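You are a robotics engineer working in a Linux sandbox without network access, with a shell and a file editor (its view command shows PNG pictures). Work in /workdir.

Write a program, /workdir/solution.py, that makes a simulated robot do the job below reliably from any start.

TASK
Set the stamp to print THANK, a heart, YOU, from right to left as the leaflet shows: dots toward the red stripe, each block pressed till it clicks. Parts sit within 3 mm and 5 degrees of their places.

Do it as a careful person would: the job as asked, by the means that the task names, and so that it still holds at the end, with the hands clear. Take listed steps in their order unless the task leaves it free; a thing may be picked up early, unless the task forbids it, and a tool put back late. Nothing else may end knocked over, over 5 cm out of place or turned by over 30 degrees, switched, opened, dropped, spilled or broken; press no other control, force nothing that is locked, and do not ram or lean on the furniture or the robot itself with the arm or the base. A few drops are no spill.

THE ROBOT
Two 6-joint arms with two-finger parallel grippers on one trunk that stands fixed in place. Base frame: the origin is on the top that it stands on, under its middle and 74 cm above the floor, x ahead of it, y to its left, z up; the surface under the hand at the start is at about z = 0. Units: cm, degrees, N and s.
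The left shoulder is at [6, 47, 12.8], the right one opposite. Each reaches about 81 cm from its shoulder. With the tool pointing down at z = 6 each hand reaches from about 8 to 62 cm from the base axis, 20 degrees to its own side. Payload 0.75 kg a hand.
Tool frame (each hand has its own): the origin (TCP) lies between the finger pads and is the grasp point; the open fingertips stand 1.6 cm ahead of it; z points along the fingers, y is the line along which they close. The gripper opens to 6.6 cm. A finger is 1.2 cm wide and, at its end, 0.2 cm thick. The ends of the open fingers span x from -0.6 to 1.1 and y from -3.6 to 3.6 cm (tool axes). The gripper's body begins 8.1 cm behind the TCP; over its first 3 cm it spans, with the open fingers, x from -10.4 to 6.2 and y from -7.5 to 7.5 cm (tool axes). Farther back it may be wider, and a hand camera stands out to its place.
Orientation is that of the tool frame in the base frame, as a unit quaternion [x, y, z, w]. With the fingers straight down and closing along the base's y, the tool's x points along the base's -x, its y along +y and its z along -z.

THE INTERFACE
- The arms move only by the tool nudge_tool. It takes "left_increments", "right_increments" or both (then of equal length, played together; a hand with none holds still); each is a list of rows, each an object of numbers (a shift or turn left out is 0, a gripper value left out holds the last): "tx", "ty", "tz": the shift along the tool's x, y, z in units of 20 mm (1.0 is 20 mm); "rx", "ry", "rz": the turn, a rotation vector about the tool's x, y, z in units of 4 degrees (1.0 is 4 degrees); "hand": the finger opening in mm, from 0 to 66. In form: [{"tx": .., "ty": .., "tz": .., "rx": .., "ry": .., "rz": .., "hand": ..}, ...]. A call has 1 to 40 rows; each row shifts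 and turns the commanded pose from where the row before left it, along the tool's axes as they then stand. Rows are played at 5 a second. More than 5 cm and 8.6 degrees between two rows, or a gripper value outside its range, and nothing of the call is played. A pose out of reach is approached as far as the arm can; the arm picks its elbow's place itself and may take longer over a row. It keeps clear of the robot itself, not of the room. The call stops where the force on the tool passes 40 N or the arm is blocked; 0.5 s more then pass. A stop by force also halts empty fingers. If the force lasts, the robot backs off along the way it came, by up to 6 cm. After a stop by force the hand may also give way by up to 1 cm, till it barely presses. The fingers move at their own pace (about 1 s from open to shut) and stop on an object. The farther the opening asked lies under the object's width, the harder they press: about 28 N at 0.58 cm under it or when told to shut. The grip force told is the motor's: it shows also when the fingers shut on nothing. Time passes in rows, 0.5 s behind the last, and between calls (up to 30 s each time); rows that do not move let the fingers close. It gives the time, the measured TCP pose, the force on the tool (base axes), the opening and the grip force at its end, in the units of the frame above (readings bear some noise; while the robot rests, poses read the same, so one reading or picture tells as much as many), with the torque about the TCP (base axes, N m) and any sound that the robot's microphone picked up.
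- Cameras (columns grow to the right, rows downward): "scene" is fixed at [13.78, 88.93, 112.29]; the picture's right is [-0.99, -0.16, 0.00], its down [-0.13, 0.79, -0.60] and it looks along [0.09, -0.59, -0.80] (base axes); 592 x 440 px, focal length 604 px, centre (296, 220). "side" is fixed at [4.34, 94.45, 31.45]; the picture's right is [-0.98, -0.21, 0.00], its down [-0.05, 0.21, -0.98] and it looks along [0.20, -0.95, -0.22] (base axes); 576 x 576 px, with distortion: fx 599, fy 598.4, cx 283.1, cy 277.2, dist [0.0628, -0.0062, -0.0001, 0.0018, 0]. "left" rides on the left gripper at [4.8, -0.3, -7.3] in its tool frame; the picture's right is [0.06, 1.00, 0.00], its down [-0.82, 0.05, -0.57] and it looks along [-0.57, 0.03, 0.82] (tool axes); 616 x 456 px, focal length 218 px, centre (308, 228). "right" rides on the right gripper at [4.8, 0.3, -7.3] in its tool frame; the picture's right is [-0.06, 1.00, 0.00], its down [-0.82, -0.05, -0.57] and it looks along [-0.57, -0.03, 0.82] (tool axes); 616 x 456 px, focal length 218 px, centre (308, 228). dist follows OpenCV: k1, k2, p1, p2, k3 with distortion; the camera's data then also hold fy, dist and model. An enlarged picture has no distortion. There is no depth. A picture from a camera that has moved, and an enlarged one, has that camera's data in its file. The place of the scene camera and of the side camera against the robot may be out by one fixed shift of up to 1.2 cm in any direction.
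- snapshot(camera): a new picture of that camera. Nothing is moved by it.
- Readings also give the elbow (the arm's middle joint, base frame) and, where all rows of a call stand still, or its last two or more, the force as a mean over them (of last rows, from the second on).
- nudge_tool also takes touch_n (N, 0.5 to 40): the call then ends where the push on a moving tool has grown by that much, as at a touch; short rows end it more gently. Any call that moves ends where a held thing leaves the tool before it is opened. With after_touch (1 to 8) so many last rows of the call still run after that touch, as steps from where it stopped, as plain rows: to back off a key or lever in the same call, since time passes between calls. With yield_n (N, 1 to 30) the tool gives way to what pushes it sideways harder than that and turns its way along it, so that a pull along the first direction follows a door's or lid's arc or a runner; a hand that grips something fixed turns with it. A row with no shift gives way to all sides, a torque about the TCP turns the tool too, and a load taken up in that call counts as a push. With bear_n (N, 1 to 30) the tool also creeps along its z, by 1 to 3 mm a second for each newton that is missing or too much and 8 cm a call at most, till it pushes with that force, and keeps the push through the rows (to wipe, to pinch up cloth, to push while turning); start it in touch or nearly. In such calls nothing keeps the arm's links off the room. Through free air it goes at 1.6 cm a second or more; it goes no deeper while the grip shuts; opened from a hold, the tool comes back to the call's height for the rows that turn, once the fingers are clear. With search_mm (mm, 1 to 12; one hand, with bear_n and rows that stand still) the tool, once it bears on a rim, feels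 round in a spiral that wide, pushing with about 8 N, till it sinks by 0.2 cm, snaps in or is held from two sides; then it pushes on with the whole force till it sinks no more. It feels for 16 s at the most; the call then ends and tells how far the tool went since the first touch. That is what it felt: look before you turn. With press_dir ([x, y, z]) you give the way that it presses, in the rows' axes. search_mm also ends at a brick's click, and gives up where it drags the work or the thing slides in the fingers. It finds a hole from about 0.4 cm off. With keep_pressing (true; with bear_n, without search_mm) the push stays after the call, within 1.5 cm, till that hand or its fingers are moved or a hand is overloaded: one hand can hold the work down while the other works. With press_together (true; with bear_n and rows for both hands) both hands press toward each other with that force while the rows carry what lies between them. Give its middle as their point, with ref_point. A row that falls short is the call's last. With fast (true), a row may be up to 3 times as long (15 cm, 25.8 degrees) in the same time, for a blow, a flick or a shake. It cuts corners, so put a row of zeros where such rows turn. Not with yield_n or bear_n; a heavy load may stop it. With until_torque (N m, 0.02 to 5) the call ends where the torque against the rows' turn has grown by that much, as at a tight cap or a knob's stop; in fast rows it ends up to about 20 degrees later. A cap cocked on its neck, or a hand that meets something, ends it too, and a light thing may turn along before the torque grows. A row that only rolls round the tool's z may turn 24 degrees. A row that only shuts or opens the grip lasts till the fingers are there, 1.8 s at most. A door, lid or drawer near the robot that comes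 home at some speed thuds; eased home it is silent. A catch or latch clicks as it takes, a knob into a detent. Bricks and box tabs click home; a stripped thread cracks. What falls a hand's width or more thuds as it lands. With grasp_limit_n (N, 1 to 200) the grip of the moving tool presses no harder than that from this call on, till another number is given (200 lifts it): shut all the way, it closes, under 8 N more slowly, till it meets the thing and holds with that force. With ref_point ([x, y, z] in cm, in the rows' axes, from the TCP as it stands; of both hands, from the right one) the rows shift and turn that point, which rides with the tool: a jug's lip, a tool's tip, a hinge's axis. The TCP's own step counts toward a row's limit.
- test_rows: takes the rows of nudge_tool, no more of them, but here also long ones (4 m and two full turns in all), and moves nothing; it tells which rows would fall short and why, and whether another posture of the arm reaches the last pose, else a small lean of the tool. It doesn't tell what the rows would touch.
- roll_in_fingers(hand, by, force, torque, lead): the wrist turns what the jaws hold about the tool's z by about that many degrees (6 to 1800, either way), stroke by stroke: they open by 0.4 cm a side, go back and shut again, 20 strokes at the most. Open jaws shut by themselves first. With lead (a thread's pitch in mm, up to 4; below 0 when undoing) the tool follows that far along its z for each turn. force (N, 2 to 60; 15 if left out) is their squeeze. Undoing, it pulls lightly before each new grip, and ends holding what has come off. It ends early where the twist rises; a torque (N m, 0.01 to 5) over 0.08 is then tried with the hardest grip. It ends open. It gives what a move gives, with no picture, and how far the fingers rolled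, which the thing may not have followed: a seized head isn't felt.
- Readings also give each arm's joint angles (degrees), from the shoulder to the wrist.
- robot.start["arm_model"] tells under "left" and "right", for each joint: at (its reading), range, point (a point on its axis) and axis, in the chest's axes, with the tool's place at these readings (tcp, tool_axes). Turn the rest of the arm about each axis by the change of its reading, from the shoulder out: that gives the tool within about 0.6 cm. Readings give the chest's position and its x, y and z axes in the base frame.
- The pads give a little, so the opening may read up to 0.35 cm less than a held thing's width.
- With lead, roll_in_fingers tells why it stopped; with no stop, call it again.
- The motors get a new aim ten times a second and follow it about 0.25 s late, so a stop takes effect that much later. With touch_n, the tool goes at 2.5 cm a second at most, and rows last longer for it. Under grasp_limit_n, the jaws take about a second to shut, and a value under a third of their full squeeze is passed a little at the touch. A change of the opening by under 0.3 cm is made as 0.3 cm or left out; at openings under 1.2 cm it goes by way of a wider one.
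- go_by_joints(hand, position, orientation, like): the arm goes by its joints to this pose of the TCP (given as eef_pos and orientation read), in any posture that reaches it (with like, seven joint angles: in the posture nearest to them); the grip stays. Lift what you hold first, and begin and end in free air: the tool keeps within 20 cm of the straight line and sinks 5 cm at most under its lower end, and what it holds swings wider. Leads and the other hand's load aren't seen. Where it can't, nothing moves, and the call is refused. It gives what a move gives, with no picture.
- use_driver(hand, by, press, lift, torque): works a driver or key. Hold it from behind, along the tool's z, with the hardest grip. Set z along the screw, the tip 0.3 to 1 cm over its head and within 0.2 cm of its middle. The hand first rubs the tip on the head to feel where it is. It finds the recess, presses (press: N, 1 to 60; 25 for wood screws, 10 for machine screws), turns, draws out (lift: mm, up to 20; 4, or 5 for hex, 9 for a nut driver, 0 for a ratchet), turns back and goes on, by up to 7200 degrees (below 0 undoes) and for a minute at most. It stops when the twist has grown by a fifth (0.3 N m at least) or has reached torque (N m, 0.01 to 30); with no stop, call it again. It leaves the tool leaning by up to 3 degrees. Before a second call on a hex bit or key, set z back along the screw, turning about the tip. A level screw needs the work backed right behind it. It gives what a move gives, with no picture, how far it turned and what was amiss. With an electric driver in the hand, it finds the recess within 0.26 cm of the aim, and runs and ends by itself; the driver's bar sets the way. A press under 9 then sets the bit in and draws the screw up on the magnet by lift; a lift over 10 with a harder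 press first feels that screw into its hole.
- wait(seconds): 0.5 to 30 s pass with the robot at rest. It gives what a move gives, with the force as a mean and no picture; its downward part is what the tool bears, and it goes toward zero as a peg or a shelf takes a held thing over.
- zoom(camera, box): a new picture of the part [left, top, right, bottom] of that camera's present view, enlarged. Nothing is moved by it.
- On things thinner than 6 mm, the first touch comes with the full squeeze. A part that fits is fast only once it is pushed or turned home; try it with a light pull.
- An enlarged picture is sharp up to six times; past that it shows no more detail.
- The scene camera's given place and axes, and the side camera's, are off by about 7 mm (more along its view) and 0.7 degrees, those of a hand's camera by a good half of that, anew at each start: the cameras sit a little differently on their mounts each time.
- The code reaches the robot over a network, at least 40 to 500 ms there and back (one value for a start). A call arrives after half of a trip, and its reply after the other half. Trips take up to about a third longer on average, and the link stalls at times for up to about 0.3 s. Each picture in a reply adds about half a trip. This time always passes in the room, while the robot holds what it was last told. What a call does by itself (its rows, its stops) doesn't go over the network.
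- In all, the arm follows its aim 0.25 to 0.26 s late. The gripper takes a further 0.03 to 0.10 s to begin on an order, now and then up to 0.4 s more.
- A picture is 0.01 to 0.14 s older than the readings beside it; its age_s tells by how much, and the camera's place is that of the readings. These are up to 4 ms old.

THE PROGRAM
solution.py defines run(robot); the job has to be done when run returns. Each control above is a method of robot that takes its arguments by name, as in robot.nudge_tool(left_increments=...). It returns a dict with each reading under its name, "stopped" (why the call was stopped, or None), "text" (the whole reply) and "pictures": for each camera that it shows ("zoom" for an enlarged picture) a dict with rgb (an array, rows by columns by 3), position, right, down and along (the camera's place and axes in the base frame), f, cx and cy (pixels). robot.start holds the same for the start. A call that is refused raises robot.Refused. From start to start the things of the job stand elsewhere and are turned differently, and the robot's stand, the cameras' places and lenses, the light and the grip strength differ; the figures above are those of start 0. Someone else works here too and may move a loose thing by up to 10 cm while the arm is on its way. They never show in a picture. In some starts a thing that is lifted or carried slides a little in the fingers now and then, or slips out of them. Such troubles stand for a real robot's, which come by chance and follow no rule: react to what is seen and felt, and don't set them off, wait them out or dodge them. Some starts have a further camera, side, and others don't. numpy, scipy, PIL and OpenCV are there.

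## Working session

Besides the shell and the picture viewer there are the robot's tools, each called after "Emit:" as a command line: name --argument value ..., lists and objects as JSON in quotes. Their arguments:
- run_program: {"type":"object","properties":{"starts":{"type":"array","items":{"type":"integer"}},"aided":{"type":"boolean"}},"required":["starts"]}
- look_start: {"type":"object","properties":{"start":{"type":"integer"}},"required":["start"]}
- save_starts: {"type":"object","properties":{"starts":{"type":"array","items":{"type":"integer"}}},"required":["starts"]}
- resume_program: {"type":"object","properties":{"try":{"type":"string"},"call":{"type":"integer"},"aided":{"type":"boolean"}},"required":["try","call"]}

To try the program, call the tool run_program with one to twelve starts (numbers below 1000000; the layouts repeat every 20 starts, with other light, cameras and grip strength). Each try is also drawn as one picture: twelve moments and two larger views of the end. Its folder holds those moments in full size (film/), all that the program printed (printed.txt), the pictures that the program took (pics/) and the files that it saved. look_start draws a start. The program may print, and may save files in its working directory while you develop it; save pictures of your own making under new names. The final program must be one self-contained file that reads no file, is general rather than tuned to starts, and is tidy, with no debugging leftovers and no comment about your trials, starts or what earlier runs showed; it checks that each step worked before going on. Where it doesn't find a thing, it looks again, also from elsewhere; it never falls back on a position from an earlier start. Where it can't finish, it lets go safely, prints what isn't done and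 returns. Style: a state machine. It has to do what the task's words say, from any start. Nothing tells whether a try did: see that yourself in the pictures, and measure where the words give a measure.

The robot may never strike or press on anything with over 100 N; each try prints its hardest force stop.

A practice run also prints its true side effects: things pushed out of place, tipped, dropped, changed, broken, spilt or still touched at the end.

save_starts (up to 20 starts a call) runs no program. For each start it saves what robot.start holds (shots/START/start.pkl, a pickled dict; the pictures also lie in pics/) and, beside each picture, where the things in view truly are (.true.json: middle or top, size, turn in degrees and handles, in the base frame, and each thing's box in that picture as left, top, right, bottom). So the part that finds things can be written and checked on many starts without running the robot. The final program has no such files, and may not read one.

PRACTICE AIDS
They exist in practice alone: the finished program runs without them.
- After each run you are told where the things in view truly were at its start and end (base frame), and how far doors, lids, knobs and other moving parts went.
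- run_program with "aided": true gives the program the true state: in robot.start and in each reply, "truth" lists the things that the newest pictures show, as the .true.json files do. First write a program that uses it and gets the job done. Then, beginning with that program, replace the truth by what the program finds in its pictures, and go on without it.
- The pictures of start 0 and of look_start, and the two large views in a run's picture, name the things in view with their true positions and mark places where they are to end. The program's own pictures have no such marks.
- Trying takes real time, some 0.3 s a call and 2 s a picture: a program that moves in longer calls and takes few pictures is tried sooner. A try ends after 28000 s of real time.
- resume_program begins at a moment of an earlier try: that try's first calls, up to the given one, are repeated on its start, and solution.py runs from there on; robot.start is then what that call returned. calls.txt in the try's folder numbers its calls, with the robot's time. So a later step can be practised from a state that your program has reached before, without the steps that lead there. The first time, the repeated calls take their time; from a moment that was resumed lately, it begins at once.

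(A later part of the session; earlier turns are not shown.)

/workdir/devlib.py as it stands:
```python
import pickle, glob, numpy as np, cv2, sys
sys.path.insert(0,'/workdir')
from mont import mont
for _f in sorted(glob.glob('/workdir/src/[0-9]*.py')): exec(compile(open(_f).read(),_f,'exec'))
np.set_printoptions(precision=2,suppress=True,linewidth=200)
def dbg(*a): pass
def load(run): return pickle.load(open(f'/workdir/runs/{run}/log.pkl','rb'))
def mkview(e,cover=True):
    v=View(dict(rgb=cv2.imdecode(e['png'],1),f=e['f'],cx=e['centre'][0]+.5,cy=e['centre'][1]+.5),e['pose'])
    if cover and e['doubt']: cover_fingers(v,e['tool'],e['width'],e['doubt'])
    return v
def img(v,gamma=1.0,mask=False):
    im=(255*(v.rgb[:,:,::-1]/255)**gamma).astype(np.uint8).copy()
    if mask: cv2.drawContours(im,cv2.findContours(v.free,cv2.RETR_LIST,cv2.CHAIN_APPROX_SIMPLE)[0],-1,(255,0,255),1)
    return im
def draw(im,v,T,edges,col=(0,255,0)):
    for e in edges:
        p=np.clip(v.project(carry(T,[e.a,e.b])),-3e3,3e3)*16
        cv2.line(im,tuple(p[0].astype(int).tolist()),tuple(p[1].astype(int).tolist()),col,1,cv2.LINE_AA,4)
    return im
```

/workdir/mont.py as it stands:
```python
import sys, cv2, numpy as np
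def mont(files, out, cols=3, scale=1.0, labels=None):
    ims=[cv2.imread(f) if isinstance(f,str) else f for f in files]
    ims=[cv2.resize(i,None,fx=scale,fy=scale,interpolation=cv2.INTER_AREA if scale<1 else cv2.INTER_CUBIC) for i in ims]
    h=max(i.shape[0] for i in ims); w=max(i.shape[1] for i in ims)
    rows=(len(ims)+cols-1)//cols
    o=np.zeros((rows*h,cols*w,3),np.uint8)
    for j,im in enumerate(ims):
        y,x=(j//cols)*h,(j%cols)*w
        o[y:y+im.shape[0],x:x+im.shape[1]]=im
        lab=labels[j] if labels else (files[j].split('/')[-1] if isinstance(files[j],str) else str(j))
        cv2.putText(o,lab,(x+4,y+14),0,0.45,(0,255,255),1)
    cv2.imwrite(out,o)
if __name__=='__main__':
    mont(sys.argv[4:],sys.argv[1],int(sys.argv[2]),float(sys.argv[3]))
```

```bash
cd /workdir; ls; wc -l src/*.py x1.py x2.py devlib.py
```

```text
body.py
devlib.py
mont.py
pics
runs
shots
solution.py
src
start0
v
v0.py
x1.py
x2.py
xlib.py
  312 src/10_core.py
  351 src/30_arm.py
   46 src/dev.py
   30 x1.py
   27 x2.py
   20 devlib.py
  786 total
```

```bash
cd /workdir; cat src/10_core.py
```

```text
"""Sets the type of a stamp: THANK, a heart, YOU, from right to left, dots toward the red stripe.

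The arms are calibrated against their own fingers and the holder. Each block is then found and
read with the hand cameras, stood up if it lies, lined up with its pocket by sight and pressed
home. Lengths are in cm, angles in radians, and poses are 4 x 4 matrices in the base frame.
"""
from collections import namedtuple
from itertools import product

import cv2
import numpy as np
from scipy.optimize import least_squares
from scipy.spatial.transform import Rotation

MESSAGE = ("T", "H", "A", "N", "K", "heart", "Y", "O", "U")

# A block's axes: x across its thin side, y from the dot to the letter's head, z out of the letter.
BLOCK = np.array([0.9, 1.2, 1.5])  # half sizes
RELIEF = 0.15
# The holder's axes lie in its top: x toward the first pocket, y away from the stripe, z up.
HOLDER = np.array([11.2, 3.0, 1.1])
POCKET = np.array([0.94, 1.24])
POCKET_DEPTH = 1.0
PITCH = 2.2
BOARD = np.array([36.0, 16.5, 0.4])
BOARD_TOP = 2 * BOARD[2]
HOLDER_TOP = BOARD_TOP + 2 * HOLDER[2]

DEG = np.pi / 180
X, Y, Z = np.eye(3)


# ---------------------------------------------------------------- geometry

def turn(vector):
    return cv2.Rodrigues(np.array(vector, float))[0]


def turn_of(matrix):
    return Rotation.from_matrix(matrix[:3, :3]).as_rotvec()


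def pose(axes=np.eye(3), at=(0, 0, 0)):
    result = np.eye(4)
    result[:3, :3], result[:3, 3] = axes, at
    return result


def shift(x=0.0, y=0.0, z=0.0):
    return pose(at=(x, y, z))


def inverse(frame):
    return pose(frame[:3, :3].T, -frame[:3, :3].T @ frame[:3, 3])


def carry(frame, points):
    return np.asarray(points, float) @ frame[:3, :3].T + frame[:3, 3]


def norm(vectors):
    return np.linalg.norm(vectors, axis=-1)


def unit(vectors):
    return vectors / (norm(vectors)[..., None] + 1e-12)


def wrap(angle):
    return (angle + np.pi) % (2 * np.pi) - np.pi


def heading(angle):
    return np.array([np.cos(angle), np.sin(angle), 0.0])


def gap(a, b):
    """The distance and the angle between two poses."""
    return norm(a[:3, 3] - b[:3, 3]), norm(turn_of(a[:3, :3].T @ b[:3, :3]))


def box_distance(points, frame, half):
    beyond = np.abs((points - frame[:3, 3]) @ frame[:3, :3]) - half
    return norm(np.maximum(beyond, 0)) + np.minimum(beyond.max(-1), 0)


def rod_distance(points, a, b, radius):
    a, b = np.asarray(a, float), np.asarray(b, float)
    share = np.clip((points - a) @ (b - a) / ((b - a) @ (b - a)), 0, 1)
    return norm(points - a - share[..., None] * (b - a)) - radius


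def box_hides(eye, points, frame, half):
    """Whether the box lies between the eye and each of the points."""
    start = (eye - frame[:3, 3]) @ frame[:3, :3]
    rays = (points - eye) @ frame[:3, :3] + 1e-9
    low, high = (-half - start) / rays, (half - start) / rays
    enters, leaves = np.minimum(low, high).max(-1), np.maximum(low, high).min(-1)
    return (enters < leaves) & (enters < 1) & (leaves > 0)


# ---------------------------------------------------------------- pictures and edge fitting

def camera_pose(picture):
    u, _, vt = np.linalg.svd(np.column_stack([picture["right"], picture["down"], picture["along"]]))
    return pose(u @ vt, picture["position"])


class View:
    """A picture, the pose of its camera, and a mask of what the hand's own fingers leave free."""

    def __init__(self, picture, frame):
        self.rgb = picture["rgb"].astype(np.float32)
        self.pose = frame
        self.f = picture["f"]
        self.centre = np.array([picture["cx"], picture["cy"]]) - 0.5
        self.size = np.array(self.rgb.shape[1::-1])
        self.free = np.ones(self.rgb.shape[:2], np.uint8)

    @property
    def eye(self):
        return self.pose[:3, 3]

    def project(self, points):
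        local = (np.asarray(points, float) - self.eye) @ self.pose[:3, :3]
        return self.centre + self.f * local[..., :2] / np.maximum(local[..., 2:], 1e-3)

    def on_plane(self, pixels, height):
        flat = (np.asarray(pixels, float) - self.centre) / self.f
        rays = flat @ self.pose[:3, :2].T + self.pose[:3, 2]
        return self.eye + rays * (height - self.eye[2]) / np.minimum(rays[..., 2:], -1e-3)

    def sample(self, pixels, image=None):
        image = self.rgb if image is None else image
        where = pixels.reshape(len(pixels), -1, 2).astype(np.float32)
        values = cv2.remap(image, where, None, cv2.INTER_LINEAR, borderMode=cv2.BORDER_REPLICATE)
        return values.reshape(pixels.shape[:-1] + image.shape[2:])

    def shows(self, pixels, margin=2):
        inside = ((pixels >= margin) & (pixels <= self.size - 1 - margin)).all(-1)
        index = np.clip(pixels, 0, self.size - 1).astype(int)
        return inside & (self.free[index[..., 1], index[..., 0]] > 0)

    def cover(self, corners):
        outline = cv2.convexHull(np.clip(self.project(corners), -2e4, 2e4).astype(np.int32))
        cv2.fillConvexPoly(self.free, outline, 0)


# An edge runs from a to b. Crossing it toward `out`, the colour changes as `tint` says.
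Edge = namedtuple("Edge", "a b out tint")
Fit = namedtuple("Fit", "pose share count weight")
ANY_CHANGE, LESS_RED, BLUER, DARKER, BRIGHTER = (0, 0, 0), (-1, 1, 0), (-1, 0, 1), (-0.5, -0.3, -0.2), (0.2, 0.3, 0.5)


def edge_points(edges, spacing):
    a, b, out, tint = (np.array(column, float) for column in zip(*edges))
    counts = np.maximum(4, norm(b - a) / spacing).astype(int)
    which = np.repeat(np.arange(len(edges)), counts)
    share = np.concatenate([(np.arange(n) + 0.5) / n for n in counts])[:, None]
    return a[which] + share * (b - a)[which], unit(b - a)[which], out[which], tint[which]


def find_edges(view, pixels, normals, tints, reach):
    """Where the colour changes most as expected along each normal, and whether it does at all."""
    steps = np.arange(-reach - 1, reach + 1.01, 0.5)
    lines = pixels[:, None] + steps[:, None] * normals[:, None]
    sideways = 1.5 * normals[:, None, ::-1] * (1, -1)
    profile = sum(view.sample(lines + k * sideways) for k in (-1, 0, 1)) / 3
    level = (profile[:, 4:] + profile[:, :-4]) / 2 if reach >= 8 else profile.mean(1, keepdims=True)
    change = (profile[:, 4:] - profile[:, :-4]) / (level + 10)
    strength = np.where(tints.any(1)[:, None], (change * tints[:, None]).sum(2), 2 * norm(change))
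    best = strength.argmax(1)
    inner = np.clip(best, 1, strength.shape[1] - 2)
    before, peak, after = (strength[np.arange(len(best)), inner + k] for k in (-1, 0, 1))
    offsets = steps[2:-2][inner] + 0.25 * (before - after) / np.minimum(before - 2 * peak + after, -1e-6)
    return pixels + offsets[:, None] * normals, (best == inner) & (peak > 0.12)


def fit_edges(view, frame, outline, reaches, spacing, boxes=(), trust=(np.inf, np.inf)):
    """Moves a thing's pose till its edges lie on those in the picture.

    outline(eye, reach) lists the edges to use, boxes may hide some of them, and trust tells how
    far the given pose may be out (angle, distance).
    """
    guess, pull = frame, np.repeat(1 / np.square(trust), 3)
    fit = Fit(frame, 0.0, 0, np.zeros((6, 6)))
    for reach in reaches:
        points, along, out, tints = edge_points(outline(carry(inverse(frame), view.eye), reach), spacing)
        placed = carry(frame, points)
        pixels = view.project(placed)
        seen = view.shows(pixels)
        for box in boxes:
            seen &= ~box_hides(view.eye, placed, *box)
        if seen.sum() < 12:
            return Fit(frame, 0.0, 0, fit.weight)
        points, pixels = points[seen], pixels[seen]
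        normals = unit(view.project(carry(frame, points + 0.01 * along[seen])) - pixels)[:, ::-1] * (1, -1)
        outward = view.project(carry(frame, points + 0.01 * out[seen])) - pixels
        normals *= np.where((outward * normals).sum(1) < 0, -1, 1)[:, None]
        found, good = find_edges(view, pixels, normals, tints[seen], reach)
        good &= view.shows(found)
        points, found, normals = points[good], found[good], normals[good]
        for step in range(6):
            placed = carry(frame, points)
            local = (placed - view.eye) @ view.pose[:3, :3]
            errors = ((view.project(placed) - found) * normals).sum(1)
            slopes = np.column_stack([normals, -(normals * local[:, :2]).sum(1) / local[:, 2]])
            slopes = view.f / local[:, 2:] * slopes @ view.pose[:3, :3].T
            slopes = np.hstack([np.cross(placed - frame[:3, 3], slopes), slopes])
            scale = max(0.7, reach / (2 + step))
            weights = 1 / (1 + (errors / scale) ** 2) ** 2 / (3 * scale) ** 2
            weight = slopes.T @ (slopes * weights[:, None])
            strayed = np.r_[turn_of(frame @ inverse(guess)), frame[:3, 3] - guess[:3, 3]]
            move = -np.linalg.solve(weight + np.diag(pull + np.repeat([30, 0.1], 3)),
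                                    slopes.T @ (weights * errors) + pull * strayed)
            frame = pose(turn(move[:3]) @ frame[:3, :3], frame[:3, 3] + move[3:])
        count = int((np.abs(errors) < 1.2).sum())
        fit = Fit(frame, count / seen.sum(), count, weight)
    return fit


# ---------------------------------------------------------------- the fingers, as a hand camera sees them

FINGERTIP = 1.45


def finger_section(width, side, back, grow=0.0):
    """The corners of a finger's cross section, so far back from its tip, in the tool's axes."""
    xs = (0.505 + 0.21 * back + grow, -0.505 - 0.352 * back - grow)
    ys = (width / 2 + 0.1 * back - grow, width / 2 + 0.16 + 0.422 * back + grow)
    return np.array([(x, side * y, FINGERTIP - back + grow) for x, y in product(xs, ys)])


def finger_outline(width):
    edges = []
    for side in (-1, 1):
        tip, root = finger_section(width, side, 0), finger_section(width, side, 2.5)
        edges += [Edge(tip[0], tip[2], -side * Y, BRIGHTER), Edge(tip[2], root[2], -side * Y, BRIGHTER),
                  Edge(tip[1], root[1], Z, BRIGHTER)]
    return lambda eye, reach: edges


def cover_fingers(view, tool, width, grow):
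    for side in (-1, 1):
        blade = [finger_section(width, side, back, grow) for back in (0, 6.3)]
        root = [(x, side * (width / 2 + y), z) for x, y, z in product((-2.6, 2.9), (0.3, 3.6), (-2.6, -6))]
        view.cover(carry(tool, np.vstack(blade)))
        view.cover(carry(tool, root))


# ---------------------------------------------------------------- the holder

def pocket_pose(holder, index):
    """The middle of a pocket's mouth."""
    return holder @ shift(x=(len(MESSAGE) // 2 - index) * PITCH)


def holder_box(holder):
    return holder @ shift(z=-HOLDER[2]), HOLDER


def holder_outline(eye, reach):
    """The stripe and the rim; the pockets, which all look alike, only once the pose is near."""
    length, width, _ = HOLDER
    edges = []
    for side in (-1, 1):
        y, x = -2.2 + 0.3 * side, 10.47 * side
        edges += [Edge((-10.4, y, 0.04), (10.4, y, 0.04), side * Y, LESS_RED),
                  Edge((x, -2.5, 0.04), (x, -1.9, 0.04), side * X, LESS_RED)]
        if side * eye[1] < width:
            edges.append(Edge((-length, side * width, 0), (length, side * width, 0), side * Y, BLUER))
        if side * eye[0] < length:
            edges.append(Edge((side * length, -width, 0), (side * length, width, 0), side * X, BLUER))
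        if reach < 8:
            for index in range(len(MESSAGE)):
                middle = pocket_pose(np.eye(4), index)[0, 3]
                x, y = middle + side * POCKET[0], side * POCKET[1]
                edges += [Edge((x, -1.1, 0), (x, 1.1, 0), -side * X, DARKER),
                          Edge((middle - 0.8, y, 0), (middle + 0.8, y, 0), -side * Y, DARKER)]
    return edges


def fit_holder(view, guess, boxes=(), reaches=(24, 14, 8, 5, 3, 2)):
    return fit_edges(view, guess, holder_outline, reaches, 0.3, boxes, trust=(8 * DEG, 3))


def find_holder(view):
    """The holder, found by its red stripe, or None."""
    red, green, blue = np.moveaxis(cv2.GaussianBlur(view.rgb, (0, 0), 0.7) + 6, 2, 0)
    mask = (red > 2 * green) & (blue > 0.7 * green) & (red > 45) & (view.free > 0)
    count, labels = cv2.connectedComponents(mask.astype(np.uint8))
    fits = []
    for label in range(1, count):
        pixels = np.argwhere(labels == label)[:, ::-1]
        if len(pixels) < 30:
            continue
        points = view.on_plane(pixels, HOLDER_TOP)[:, :2]
        along = np.linalg.eigh(np.cov(points.T))[1][:, 1]
        spread = (points - points.mean(0)) @ along
        if not 16 < np.ptp(spread) < 27:
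            continue
        middle = points.mean(0) + along * (spread.max() + spread.min()) / 2
        for yaw in np.arctan2(along[1], along[0]) + np.array([0, np.pi]):
            guess = pose(turn(yaw * Z), (*middle, HOLDER_TOP)) @ shift(y=2.2)
            fits += [fit_holder(view, guess @ shift(x=slide), reaches=(12, 8, 5, 3, 2)) for slide in (0, -1, 1)]
    fits = [fit for fit in fits if fit.share > 0.65 and fit.count > 200]
    return max(fits, key=lambda fit: fit.count, default=None)


def level(frame, height):
    """The pose laid flat at this height."""
    return pose(turn(np.arctan2(frame[1, 0], frame[0, 0]) * Z), (*frame[:2, 3], height))
```

```bash
cd /workdir; cat src/30_arm.py
```

```text
# ---------------------------------------------------------------- the arms' geometry

SHOULDERS = {"left": np.array([6.0, 47.0, 12.8]), "right": np.array([6.0, -47.0, 12.8])}
UPPER_ARM, FOREARM, HAND, ELBOW_BEND = 30.59, 30.0, 19.97, 11.23 * DEG
# The joints: waist, shoulder, elbow, forearm roll, wrist pitch, tool roll.
LOWEST = np.array([-150, -95, 16, -110, 18, -168]) * DEG
HIGHEST = np.array([150, 62, 168, 110, 120, 168]) * DEG
STICTION = np.array([0.2, 0.55, 0.35, 0.1, 0.12, 0.3]) * DEG  # how far each trails its aim
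WIDE_OPEN = 6.6


def elbow_and_wrist(side, joints):
    out = heading(joints[0])
    upper, fore = joints[1] + ELBOW_BEND, joints[1] + joints[2]
    elbow = SHOULDERS[side] + UPPER_ARM * (np.sin(upper) * out + np.cos(upper) * Z)
    return elbow, elbow + FOREARM * (np.sin(fore) * out + np.cos(fore) * Z)


def forearm_axes(waist, slope):
    return turn(waist * Z) @ turn(-slope * Y)


def tool_pose(side, joints):
    axes = forearm_axes(joints[0], np.pi / 2 - joints[1] - joints[2])
    z, y, x = (axes @ turn(joints[3] * X) @ turn(joints[4] * Y) @ turn(joints[5] * X)).T
    return pose(np.column_stack([-x, y, z]), elbow_and_wrist(side, joints)[1] + HAND * z)


def joints_for(side, tool):
    """The elbow-up posture for a tool pose; beyond the reach, the stretched arm."""
    wrist = tool[:3, 3] - HAND * tool[:3, 2] - SHOULDERS[side]
    waist, rise = np.arctan2(wrist[1], wrist[0]), np.arctan2(wrist[2], norm(wrist[:2]))
    span = np.clip(norm(wrist), 1, UPPER_ARM + FOREARM - 1e-6)
    upper = rise + np.arccos((UPPER_ARM ** 2 + span ** 2 - FOREARM ** 2) / (2 * UPPER_ARM * span))
    fore = rise - np.arccos((FOREARM ** 2 + span ** 2 - UPPER_ARM ** 2) / (2 * FOREARM * span))
    _, y, z = tool[:3, :3].T @ forearm_axes(waist, fore)
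    twist, pitch = np.arctan2(z[1], -z[2]), np.arccos(np.clip(z[0], -1, 1))
    y = y @ turn(twist * X) @ turn(pitch * Y)
    shoulder = np.pi / 2 - upper - ELBOW_BEND
    return np.array([waist, shoulder, np.pi / 2 - shoulder - fore, twist, pitch, np.arctan2(y[2], y[1])])


def joint_room(joints):
    """How far the tightest joint is from the end of its useful range."""
    return min((joints - LOWEST).min(), (HIGHEST - joints).min())


def pointing_down(at, yaw, lean=(0, 0, 0)):
    """A tool pose with the camera's side toward yaw, leaned by the rotation vector."""
    return pose(turn(lean) @ np.column_stack([heading(yaw), heading(yaw - np.pi / 2), -Z]), at)


GRIPPER_BALLS = np.array(
    [(x, y, z, 1.5) for x, y, z in product((-1.2, 1.2), np.linspace(-6, 6, 7), (-7.5, -10))]
    + [(x, y, z, 1.7) for (x, z), y in product(((-8.8, -11.1), (-6.5, -11.5), (-4, -11.5)), (-0.9, 0.9))]
    + [(5.3, 0, -7.9, 1.1), (3.5, 0, -8.3, 0.7), (0, 0, -14, 3.3), (0, 0, -17, 3.3), (0, 0, -20, 3.3)])


def hand_balls(width):
    """Balls (x, y, z, radius) in the tool's axes that stand for the hand at this opening."""
    balls = []
    for side, back in product((-1, 1), (0, 0.7, 1.4, 2.2, 3.2, 4.4, 5.8, 7)):
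        xs = np.linspace(-0.6 - 0.37 * min(back, 6), 0.6 + 0.25 * back + 0.6 * (back > 4), 3 + 2 * (back > 2))
        ys = (width / 2 + 0.05 * back, width / 2 + 0.2 + 0.43 * back)
        balls += [(x, side * y, 1.6 - back, 0) for x, y in product(xs, ys)]
    return np.vstack([balls, GRIPPER_BALLS])


def block_balls(frame):
    corners = carry(frame, np.array(list(product((-1, 0, 1), repeat=3))) * BLOCK)
    return np.column_stack([corners, np.zeros(len(corners))])


def drum_distance(points, middle, radius, height):
    beyond = np.column_stack([norm(points[:, :2] - middle[:2]) - radius, points[:, 2] - height])
    return norm(np.maximum(beyond, 0)) + np.minimum(beyond.max(1), 0)


class Obstacles:
    """The table, the robot's fixed parts, the given boxes and the leaflet's side of the board."""

    def __init__(self, boxes=(), board=None):
        self.boxes = list(boxes)
        self.board = board

    def floor(self, points):
        if self.board is None:
            return points[:, 2] - BOARD_TOP
        return np.minimum(points[:, 2], box_distance(points, self.board, BOARD))

    def things(self, points):
        distances = [box_distance(points, *box) for box in self.boxes]
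        distances += [drum_distance(points, np.zeros(2), 5.1, 5), rod_distance(points, 6 * Z, 8 * Z, 4.4),
                      rod_distance(points, 9 * Z, (-22, 0, 55), 2.6)]
        for shoulder in SHOULDERS.values():
            distances += [drum_distance(points, shoulder, 11, 1.2), drum_distance(points, shoulder, 6.6, 9),
                          drum_distance(points, shoulder, 5.5, 17), drum_distance(points, shoulder - 12 * X, 7, 5)]
        if self.board is not None:
            local = carry(inverse(self.board), points)
            distances.append(0.94 * (BOARD[1] + 1.5 + 0.36 * local[:, 2] - local[:, 1]))
        return np.min(distances, axis=0)

    def room(self, side, tool, balls, joints=None):
        """How clear the hand is of the floor, and how clear hand and arm are of all else."""
        elbow, wrist = elbow_and_wrist(side, joints_for(side, tool) if joints is None else joints)
        points, radii = carry(tool, balls[:, :3]), balls[:, 3]
        own_arm = np.minimum(rod_distance(points, SHOULDERS[side], elbow, 3.5),
                             np.where(radii < 3, rod_distance(points, elbow, wrist, 2.8), np.inf))
        forearm = self.things(np.linspace(elbow, wrist, 7)) - 3.5
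        return (self.floor(points) - radii).min(), min((np.minimum(self.things(points), own_arm) - radii).min(), forearm.min())


def sweep(side, start, goal, pace, spin=7 * DEG):
    """Tool poses from start to goal: round the shoulder, with the wrist's joints turning evenly."""
    ends = [joints_for(side, tool) for tool in (start, goal)]
    a, b = (tool[:3, 3] - SHOULDERS[side] for tool in (start, goal))
    bearing = np.arctan2(a[1], a[0])
    swing = wrap(np.arctan2(b[1], b[0]) - bearing)
    length = max(norm(b - a), abs(swing) * max(norm(a[:2]), norm(b[:2])))
    change = ends[1] - ends[0]
    angle = abs(change[0] - change[5]) + abs(change[3]) + abs(change[1] + change[2] + change[4])
    count = int(max(length / pace, angle / spin)) + 1
    poses = []
    for share in np.arange(1, count + 1) / count:
        radius = norm(a[:2]) + share * (norm(b[:2]) - norm(a[:2]))
        at = SHOULDERS[side] + radius * heading(bearing + share * swing) + (a[2] + share * (b[2] - a[2])) * Z
        poses.append(pose(tool_pose(side, ends[0] + share * change)[:3, :3], at))
    return poses[:-1] + [goal]


def straight(start, goal, pace, spin=6 * DEG):
    """Tool poses on the straight line from start to goal."""
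    twist, step = turn_of(goal @ inverse(start)), goal[:3, 3] - start[:3, 3]
    count = int(max(norm(step) / pace, norm(twist) / spin) - 1e-6) + 1
    return [pose(turn(share * twist) @ start[:3, :3], start[:3, 3] + share * step)
            for share in np.arange(1, count + 1) / count]


# ---------------------------------------------------------------- driving an arm

class Setback(Exception):
    """A step went wrong; the job recovers and tries anew."""


class Arm:
    """One arm. Poses given to it and told by it are true ones: its calibration is applied here."""

    def __init__(self, robot, side):
        self.robot, self.side = robot, side
        self.offsets = np.zeros(6)
        self.lag = np.zeros(6)  # aim minus reading, the stiction aside
        self.ways = np.zeros(6)  # the way in which each joint moved last
        self.held = None  # the pose of a held block in the tool's axes
        self.take_readings(robot.start)
        self.aim = self.reading
        picture = robot.snapshot(camera=side)["pictures"][side]
        self.nominal_mount = self.mount = inverse(self.reading) @ camera_pose(picture)
        self.lens = View(picture, self.mount)
        self.mount_doubt = 1.0

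    def take_readings(self, reply):
        axes = Rotation.from_quat(reply[self.side + "_orientation"]).as_matrix()
        self.reading = pose(axes, reply[self.side + "_eef_pos"])
        self.width = reply[self.side + "_gripper_width"]
        self.force = np.array(reply[self.side + "_contact_force"])

    @property
    def motors(self):
        return joints_for(self.side, self.reading)

    @property
    def joints(self):
        return self.motors + self.offsets

    @property
    def tool(self):
        return tool_pose(self.side, self.joints)

    def balls(self, width=None):
        hand = hand_balls(self.width if width is None else width)
        return hand if self.held is None else np.vstack([hand, block_balls(self.held)])

    def reaches(self, tool, margin=0.0):
        return joint_room(joints_for(self.side, tool) - self.offsets) > margin

    def rows_to(self, aims):
        """The rows that lead the aim through these poses, and the pose after each row."""
        rows, poses = [], [self.aim]
        for aim in aims:
            for target in straight(poses[-1], aim, 4.5, 8.2 * DEG):
                step = inverse(poses[-1]) @ target
                values = np.r_[step[:3, 3] / 2, turn_of(step) / (4 * DEG)]
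                rows.append(dict(zip(("tx", "ty", "tz", "rx", "ry", "rz"), values.tolist())))
                poses.append(target)
        return rows, poses[1:]

    def play(self, aims, width=None, **options):
        """Leads the aim through these poses, as the readings count them. Returns the last reply."""
        rows, poses = self.rows_to(aims)
        if width is not None:
            rows[0]["hand"] = 10 * width
        for first in range(0, len(rows), 40):
            reply = self.robot.nudge_tool(**{self.side + "_increments": rows[first:first + 40]}, **options)
            self.take_readings(reply)
            if reply["stopped"]:
                self.aim, self.ways = tool_pose(self.side, self.motors + self.lag), np.zeros(6)
                break
            self.aim = poses[first:first + 40][-1]
        return reply

    def aims_for(self, tools):
        """Aims that lead each joint by its lag and stiction, and the ways in which the joints end."""
        aims, last, ways = [], self.motors, self.ways
        for tool in tools:
            motors = joints_for(self.side, tool) - self.offsets
            moved = np.abs(motors - last) > 0.03 * DEG
            ways, last = np.where(moved, np.sign(motors - last), ways), np.where(moved, motors, last)
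            aims.append(tool_pose(self.side, motors + self.lag + ways * STICTION))
        return aims, ways

    def follow(self, tools, width=None, **options):
        """Moves through these tool poses and learns how far the joints lag behind their aim."""
        aims, self.ways = self.aims_for(tools)
        reply = self.play(aims + aims[-1:], width, **options)
        if reply["stopped"]:
            raise Setback(f"the {self.side} arm was stopped: {reply['stopped']}")
        self.lag = joints_for(self.side, self.aim) - self.motors - self.ways * STICTION
        return reply

    def settle(self, goal, within, tries=4):
        """Corrects the pose till the readings tell that it is reached."""
        for _ in range(tries):
            distance, angle = gap(self.tool, goal)
            if distance + 2 * angle < within:
                break
            self.follow([goal])

    def route(self, goal, obstacles, width=None):
        """Tool poses that lead to the goal clear of the obstacles, or None."""
        start, balls = self.tool, self.balls(max(self.width, width or 0))
        ends = [min(obstacles.room(self.side, tool, balls)) for tool in (start, goal)]
        for lift, upright in product((0, 3, 6, 10, 15), (False, True)):
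            stops = [shift(z=lift) @ start, shift(z=lift) @ goal]
            if upright:
                middle = (joints_for(self.side, stops[0]) + joints_for(self.side, stops[1])) / 2
                radius = np.clip(norm((stops[0] + stops[1])[:2, 3] / 2 - SHOULDERS[self.side][:2]), 28, 42)
                at = SHOULDERS[self.side] * (1, 1, 0) + radius * heading(middle[0]) + max(start[2, 3], goal[2, 3]) * Z
                stops.insert(1, pointing_down(at + lift * Z, middle[0] - middle[5] + np.pi))
            tools = straight(start, stops[0], 2.0) if lift else []
            for a, b in zip(stops, stops[1:]):
                tools += sweep(self.side, a, b, 2.5)
            tools += straight(stops[-1], goal, 1.5) if lift else []
            if self.passes(tools, obstacles, balls, (start, goal), ends):
                return tools
        return None

    def passes(self, tools, obstacles, balls, ends, end_rooms):
        last = self.joints
        slack = min(0, joint_room(self.motors)) - 3 * DEG
        for tool in tools:
            joints = joints_for(self.side, tool)
            if joint_room(joints - self.offsets) < slack or np.abs(joints - last).max() > 30 * DEG:
                return False
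            needed = min(2.2, *(room - 0.15 + 0.15 * gap(tool, end)[0] for end, room in zip(ends, end_rooms)))
            if min(obstacles.room(self.side, tool, balls, joints)) < needed:
                return False
            last = joints
        return True

    def travel(self, goal, obstacles, width=None):
        """Goes to the goal if there is a clear way that the robot accepts; tells whether it did."""
        tools = self.route(goal, obstacles, width)
        if tools is None:
            return False
        before = ([self.tool] + tools)[-2]
        tools[-1:] = straight(before, goal, 1.0, 3 * DEG)
        rows = self.rows_to(self.aims_for(tools)[0])[0]
        if len(rows) > 40:
            rows = self.rows_to(self.aims_for(tools)[0][:-1:3] + self.aims_for(tools)[0][-1:])[0][:40]
        if "fall short" in self.robot.test_rows(**{self.side + "_increments": rows})["text"]:
            return False
        self.follow(tools, width)
        return True

    def grip(self, width, **options):
        return self.play([self.aim], width, **options)

    def look(self, at=None, span=None):
        """A picture of the hand's camera; with a point, enlarged to about this span (cm) round it."""
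        if at is None:
            picture = self.robot.snapshot(camera=self.side)["pictures"][self.side]
        else:
            self.lens.pose = self.tool @ self.mount
            depth = max((at - self.lens.eye) @ self.lens.pose[:3, 2], 1)
            half = self.lens.size / 2 * np.clip(span * self.lens.f / depth / self.lens.size[1], 1 / 6, 1)
            middle = np.clip(self.lens.project(at) + 0.5, half, self.lens.size - half)
            box = np.r_[middle - half, middle + half].tolist()
            picture = self.robot.zoom(camera=self.side, box=box)["pictures"]["zoom"]
        self.reading = camera_pose(picture) @ inverse(self.nominal_mount)
        view = View(picture, self.tool @ self.mount)
        if self.mount_doubt:
            cover_fingers(view, self.tool, self.width, self.mount_doubt)
        return view

    def calibrate_mount(self):
        """Finds where the camera sits on the hand from the open fingers; tells whether it did."""
        self.mount, self.mount_doubt = self.nominal_mount, 0.0
        for span, reaches in ((None, (30, 20, 12, 6, 3)), (8, (8, 5, 3, 2))):
            view = self.look(span and carry(self.tool, (-0.8, 0, 0.6)), span)
            tips = self.tool @ shift(z=FINGERTIP)
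            outline = finger_outline(self.width)
            fit = fit_edges(view, self.tool, outline, reaches, 0.08, trust=(0.3 * DEG, 1.0))
            self.mount = inverse(fit.pose) @ view.pose
        found = fit.share > 0.7 and gap(self.mount, self.nominal_mount)[0] < 2
        self.mount, self.mount_doubt = (self.mount, 0.06) if found else (self.nominal_mount, 1.0)
        return found


Sighting = namedtuple("Sighting", "arm motors in_camera root")


def sighting(arm, view, fit):
    """A fit of the holder, kept in the camera's axes with the square root of its weight."""
    axes = np.kron(np.eye(2), view.pose[:3, :3])
    spread = np.linalg.inv(axes.T @ fit.weight @ axes + 1e-3 * np.eye(6))
    spread += np.diag(np.repeat([0.25 * DEG, 0.06], 3) ** 2)
    return Sighting(arm, arm.motors, inverse(view.pose) @ fit.pose, np.linalg.cholesky(np.linalg.inv(spread)).T)


def calibrate_joints(arms, sightings, holder):
    """Sets the joint offsets with which all sightings agree on a level holder, and returns that."""
    expected = np.array([1.5, 1.5, 1.5, 4, 2, 3]) * DEG

    def placed(values):
        return pose(turn(values[2] * Z), (values[0], values[1], HOLDER_TOP))

    def errors(values):
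        offsets = dict(zip(arms, values[3:].reshape(-1, 6)))
        rows = [own / expected for own in offsets.values()]
        for arm, motors, seen, root in sightings:
            predicted = inverse(tool_pose(arm.side, motors + offsets[arm]) @ arm.mount) @ placed(values)
            rows.append(root @ np.r_[turn_of(predicted @ inverse(seen)), predicted[:3, 3] - seen[:3, 3]])
        return np.concatenate(rows)

    first = np.r_[holder[:2, 3], np.arctan2(holder[1, 0], holder[0, 0]), np.ravel([arm.offsets for arm in arms])]
    values = least_squares(errors, first, loss="soft_l1", f_scale=2, x_scale="jac").x
    for arm, offsets in zip(arms, values[3:].reshape(-1, 6)):
        arm.offsets = offsets
    return placed(values)
```

```bash
cd /workdir; cat x1.py x2.py src/dev.py devlib.py mont.py
```

```text
def park_pose(side):
    return pointing_down(SHOULDERS[side]*(1,0.9,0)+(24,0,24), np.pi)
def setup(robot):
    arms=[Arm(robot,s) for s in SHOULDERS]
    ob=Obstacles([(shift(30,0,2),np.array([40,60,2.]))])
    for a in arms:
        assert a.travel(park_pose(a.side),ob,WIDE_OPEN)
        ok=a.calibrate_mount(); dbg('mount',ok,(inverse(a.nominal_mount)@a.mount)[:3,3],turn_of(inverse(a.nominal_mount)@a.mount)/DEG)
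    pic=robot.snapshot(camera='scene')['pictures']['scene']
    f=find_holder(View(pic,camera_pose(pic))); dbg('scene holder',f and (f.pose[:3,3],f.share,f.count))
    holder=level(f.pose,HOLDER_TOP) if f else pose(turn(-np.pi/2*Z),(*truth('brown')['centre'][:2],3))
    S=[]
    for a in arms:
        toward=holder[:3,3]-SHOULDERS[a.side]; az=np.arctan2(toward[1],toward[0]); n=0
        for dist,yaw,lean_dir,lean,off in ((24,90,0,0,4),(20,130,90,30,0),(17,180,0,20,3),(30,180,0,20,0),(20,230,-90,30,0),(17,270,0,0,3),(24,320,0,0,-2),(18,40,0,0,-2)):
            tool=pointing_down((0,0,0),az+yaw*DEG,turn(az*Z)@turn(lean_dir*DEG*Z)@(-lean*DEG*Y))
            look=tool[:3,:3]@unit(np.array([-.27,0,.96]))
            for back in (0,3,6):
                eye=holder[:3,3]-(off+back)*heading(az)-dist*look; tool[:3,3]=eye-tool[:3,:3]@a.mount[:3,3]
                if a.reaches(tool) and min(ob.room(a.side,tool,a.balls()))>3 and a.travel(tool,ob): break
            else: dbg('skip',dist,yaw); continue
            v=a.look(); f=(find_holder(v) if n<2 else None) or fit_holder(v,holder)
            dbg(a.side,'view',v.n,f.share,f.count,'pred err',f.pose[:3,3]-holder[:3,3],turn_of(f.pose@inverse(holder))/DEG,'track',(a.tool-tool)[:3,3],a.joints/DEG)
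            if f.share>.6 and f.count>150:
                S.append(sighting(a,v,f)); holder=calibrate_joints(arms,S,holder); n+=1
                dbg('   off',a.offsets/DEG,holder[:3,3])
        a.travel(park_pose(a.side),ob)
    dbg('final',[a.offsets/DEG for a in arms],holder[:3,3],turn_of(holder)/DEG)
    return arms,holder,ob
def run(robot):
    arms,holder,ob=setup(robot)
    B=truth('blue')['centre']; board=pose(turn(-np.pi/2*Z),B)
    T=[t for t in _LOG['truth'].values() if 'block' in t['name']]
    ob=Obstacles([holder_box(holder)]+[(shift(*t['centre']),np.full(3,1.6)) for t in T],board)
    for a in arms:
        s=np.sign(SHOULDERS[a.side][1])
        for at,yaw in (((18,s*27,24),np.pi),((34,s*27,24),np.pi),((24,s*22,24),0.5*s),((26,s*12,24),np.pi/2*s),((26,s*36,24),-np.pi/2*s)):
            _LOG['tag']='survey'
            if a.travel(pointing_down(at,yaw),ob): a.look()
        for t in T:
            c=np.array(t['centre'])
            if (c[1]-holder[1,3])*s<0: continue
            for az in ((t['yaw']+90)*DEG,(t['yaw']-90)*DEG,t['yaw']*DEG+.4,t['yaw']*DEG+np.pi+.4)[:4 if t['tilt'] else 1]:
                _LOG['tag']=t['name']
                for el,d,lean in ((50,17,15),(50,17,0),(55,20,0),(50,22,25)):
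                    eye=c+d*(np.cos(el*DEG)*heading(az)+np.sin(el*DEG)*Z)
                    tool=pointing_down((0,0,0),az); tool=tool@pose(turn(-lean*DEG*Y)); tool[:3,3]=eye-tool[:3,:3]@a.mount[:3,3]
                    if a.reaches(tool) and min(ob.room(a.side,tool,a.balls()))>2 and a.travel(tool,ob):
                        a.look(c,8); break
                else: dbg('no view',t['name'],az/DEG)
        if a.side=='right':
            for k in range(3):
                goal=pointing_down(holder[:3,3]+(3*k,-8+3*k,7),np.pi/2+k*1.5); a.travel(goal,ob)
                for i in range(8):
                    dbg('settle',(a.tool-goal)[:3,3],turn_of(a.tool@inverse(goal))/DEG,(a.joints-joints_for(a.side,goal))/DEG); a.follow([goal])
        a.travel(park_pose(a.side),ob)


# ================================================================ DEV ONLY
import pickle as _pickle, time as _time, traceback as _tb, builtins as _bi
np.set_printoptions(precision=2, suppress=True, linewidth=200)
_LOG = dict(calls=[], views=[])
_txt = open('dev.txt', 'w', buffering=1)
def dbg(*a):
    _bi.print(f"[{len(_LOG['calls'])} {_LOG.get('clock', 0):.0f}s]", *a, file=_txt)
def print(*a):
    dbg('PRINT', *a); _LOG.setdefault('printed', []).append(' '.join(map(str, a)))
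class _Rec:
    def __init__(s, r): s._r = r; s.start = r.start; s.Refused = r.Refused; _LOG['truth'] = {}; s._truth(r.start)
    def _truth(s, r):
        for t in r.get('truth') or []: _LOG['truth'][t['name']] = t
    def __getattr__(s, n):
        def f(**k):
            try: r = getattr(s._r, n)(**k)
            except s.Refused as e:
                dbg('REFUSED', n, e); raise
            s._truth(r); _LOG['clock'] = r.get('clock', _LOG.get('clock', 0))
            _LOG['calls'].append((n, k, {a: b for a, b in r.items() if a not in ('pictures',)}))
            if n not in ('snapshot', 'zoom'):
                extra = [l for l in r['text'].split('\n') if not l.startswith(('left_', 'right_', 'chest', 'clock', 'right joints', 'left joints'))]
                if (r['stopped'] or extra) and not (n == 'test_rows' and 'short' not in r['text']): dbg('  <', n, r['stopped'], extra)
            return r
        return f
def truth(name):
    for k, t in _LOG['truth'].items():
        if k.startswith(name) or k.startswith('letter ' + name.lower() + ' '): return t
_look = Arm.look
def _look2(self, *a, **k):
    v = _look(self, *a, **k); v.n = len(_LOG['views'])
    import inspect
    _LOG['views'].append(dict(n=v.n, call=len(_LOG['calls']), side=self.side, png=cv2.imencode('.png', v.rgb.astype(np.uint8))[1], pose=v.pose.copy(), f=v.f, centre=v.centre, tool=self.tool, width=self.width,
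        doubt=self.mount_doubt, held=self.held, motors=self.motors, mount=self.mount, by=inspect.stack()[1].function, truth=dict(_LOG['truth']), tag=_LOG.get('tag')))
    return v
Arm.look = _look2
_run = run
def run(robot):
    t = _time.time(); c = _time.process_time()
    try: _run(_Rec(robot))
    except Exception:
        dbg(_tb.format_exc()); _bi.print('CRASH', _tb.format_exc()[-500:])
    _pickle.dump(_LOG, open('log.pkl', 'wb'))
    _bi.print(f"real {_time.time() - t:.0f} cpu {_time.process_time() - c:.0f} views {len(_LOG['views'])}", ' | '.join(_LOG.get('printed', []))[-500:])
import pickle, glob, numpy as np, cv2, sys
sys.path.insert(0,'/workdir')
from mont import mont
for _f in sorted(glob.glob('/workdir/src/[0-9]*.py')): exec(compile(open(_f).read(),_f,'exec'))
np.set_printoptions(precision=2,suppress=True,linewidth=200)
def dbg(*a): pass
def load(run): return pickle.load(open(f'/workdir/runs/{run}/log.pkl','rb'))
def mkview(e,cover=True):
    v=View(dict(rgb=cv2.imdecode(e['png'],1),f=e['f'],cx=e['centre'][0]+.5,cy=e['centre'][1]+.5),e['pose'])
    if cover and e['doubt']: cover_fingers(v,e['tool'],e['width'],e['doubt'])
    return v
def img(v,gamma=1.0,mask=False):
    im=(255*(v.rgb[:,:,::-1]/255)**gamma).astype(np.uint8).copy()
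    if mask: cv2.drawContours(im,cv2.findContours(v.free,cv2.RETR_LIST,cv2.CHAIN_APPROX_SIMPLE)[0],-1,(255,0,255),1)
    return im
def draw(im,v,T,edges,col=(0,255,0)):
    for e in edges:
        p=np.clip(v.project(carry(T,[e.a,e.b])),-3e3,3e3)*16
        cv2.line(im,tuple(p[0].astype(int).tolist()),tuple(p[1].astype(int).tolist()),col,1,cv2.LINE_AA,4)
    return im
import sys, cv2, numpy as np
def mont(files, out, cols=3, scale=1.0, labels=None):
    ims=[cv2.imread(f) if isinstance(f,str) else f for f in files]
    ims=[cv2.resize(i,None,fx=scale,fy=scale,interpolation=cv2.INTER_AREA if scale<1 else cv2.INTER_CUBIC) for i in ims]
    h=max(i.shape[0] for i in ims); w=max(i.shape[1] for i in ims)
    rows=(len(ims)+cols-1)//cols
    o=np.zeros((rows*h,cols*w,3),np.uint8)
    for j,im in enumerate(ims):
        y,x=(j//cols)*h,(j%cols)*w
        o[y:y+im.shape[0],x:x+im.shape[1]]=im
        lab=labels[j] if labels else (files[j].split('/')[-1] if isinstance(files[j],str) else str(j))
        cv2.putText(o,lab,(x+4,y+14),0,0.45,(0,255,255),1)
    cv2.imwrite(out,o)
if __name__=='__main__':
    mont(sys.argv[4:],sys.argv[1],int(sys.argv[2]),float(sys.argv[3]))
```

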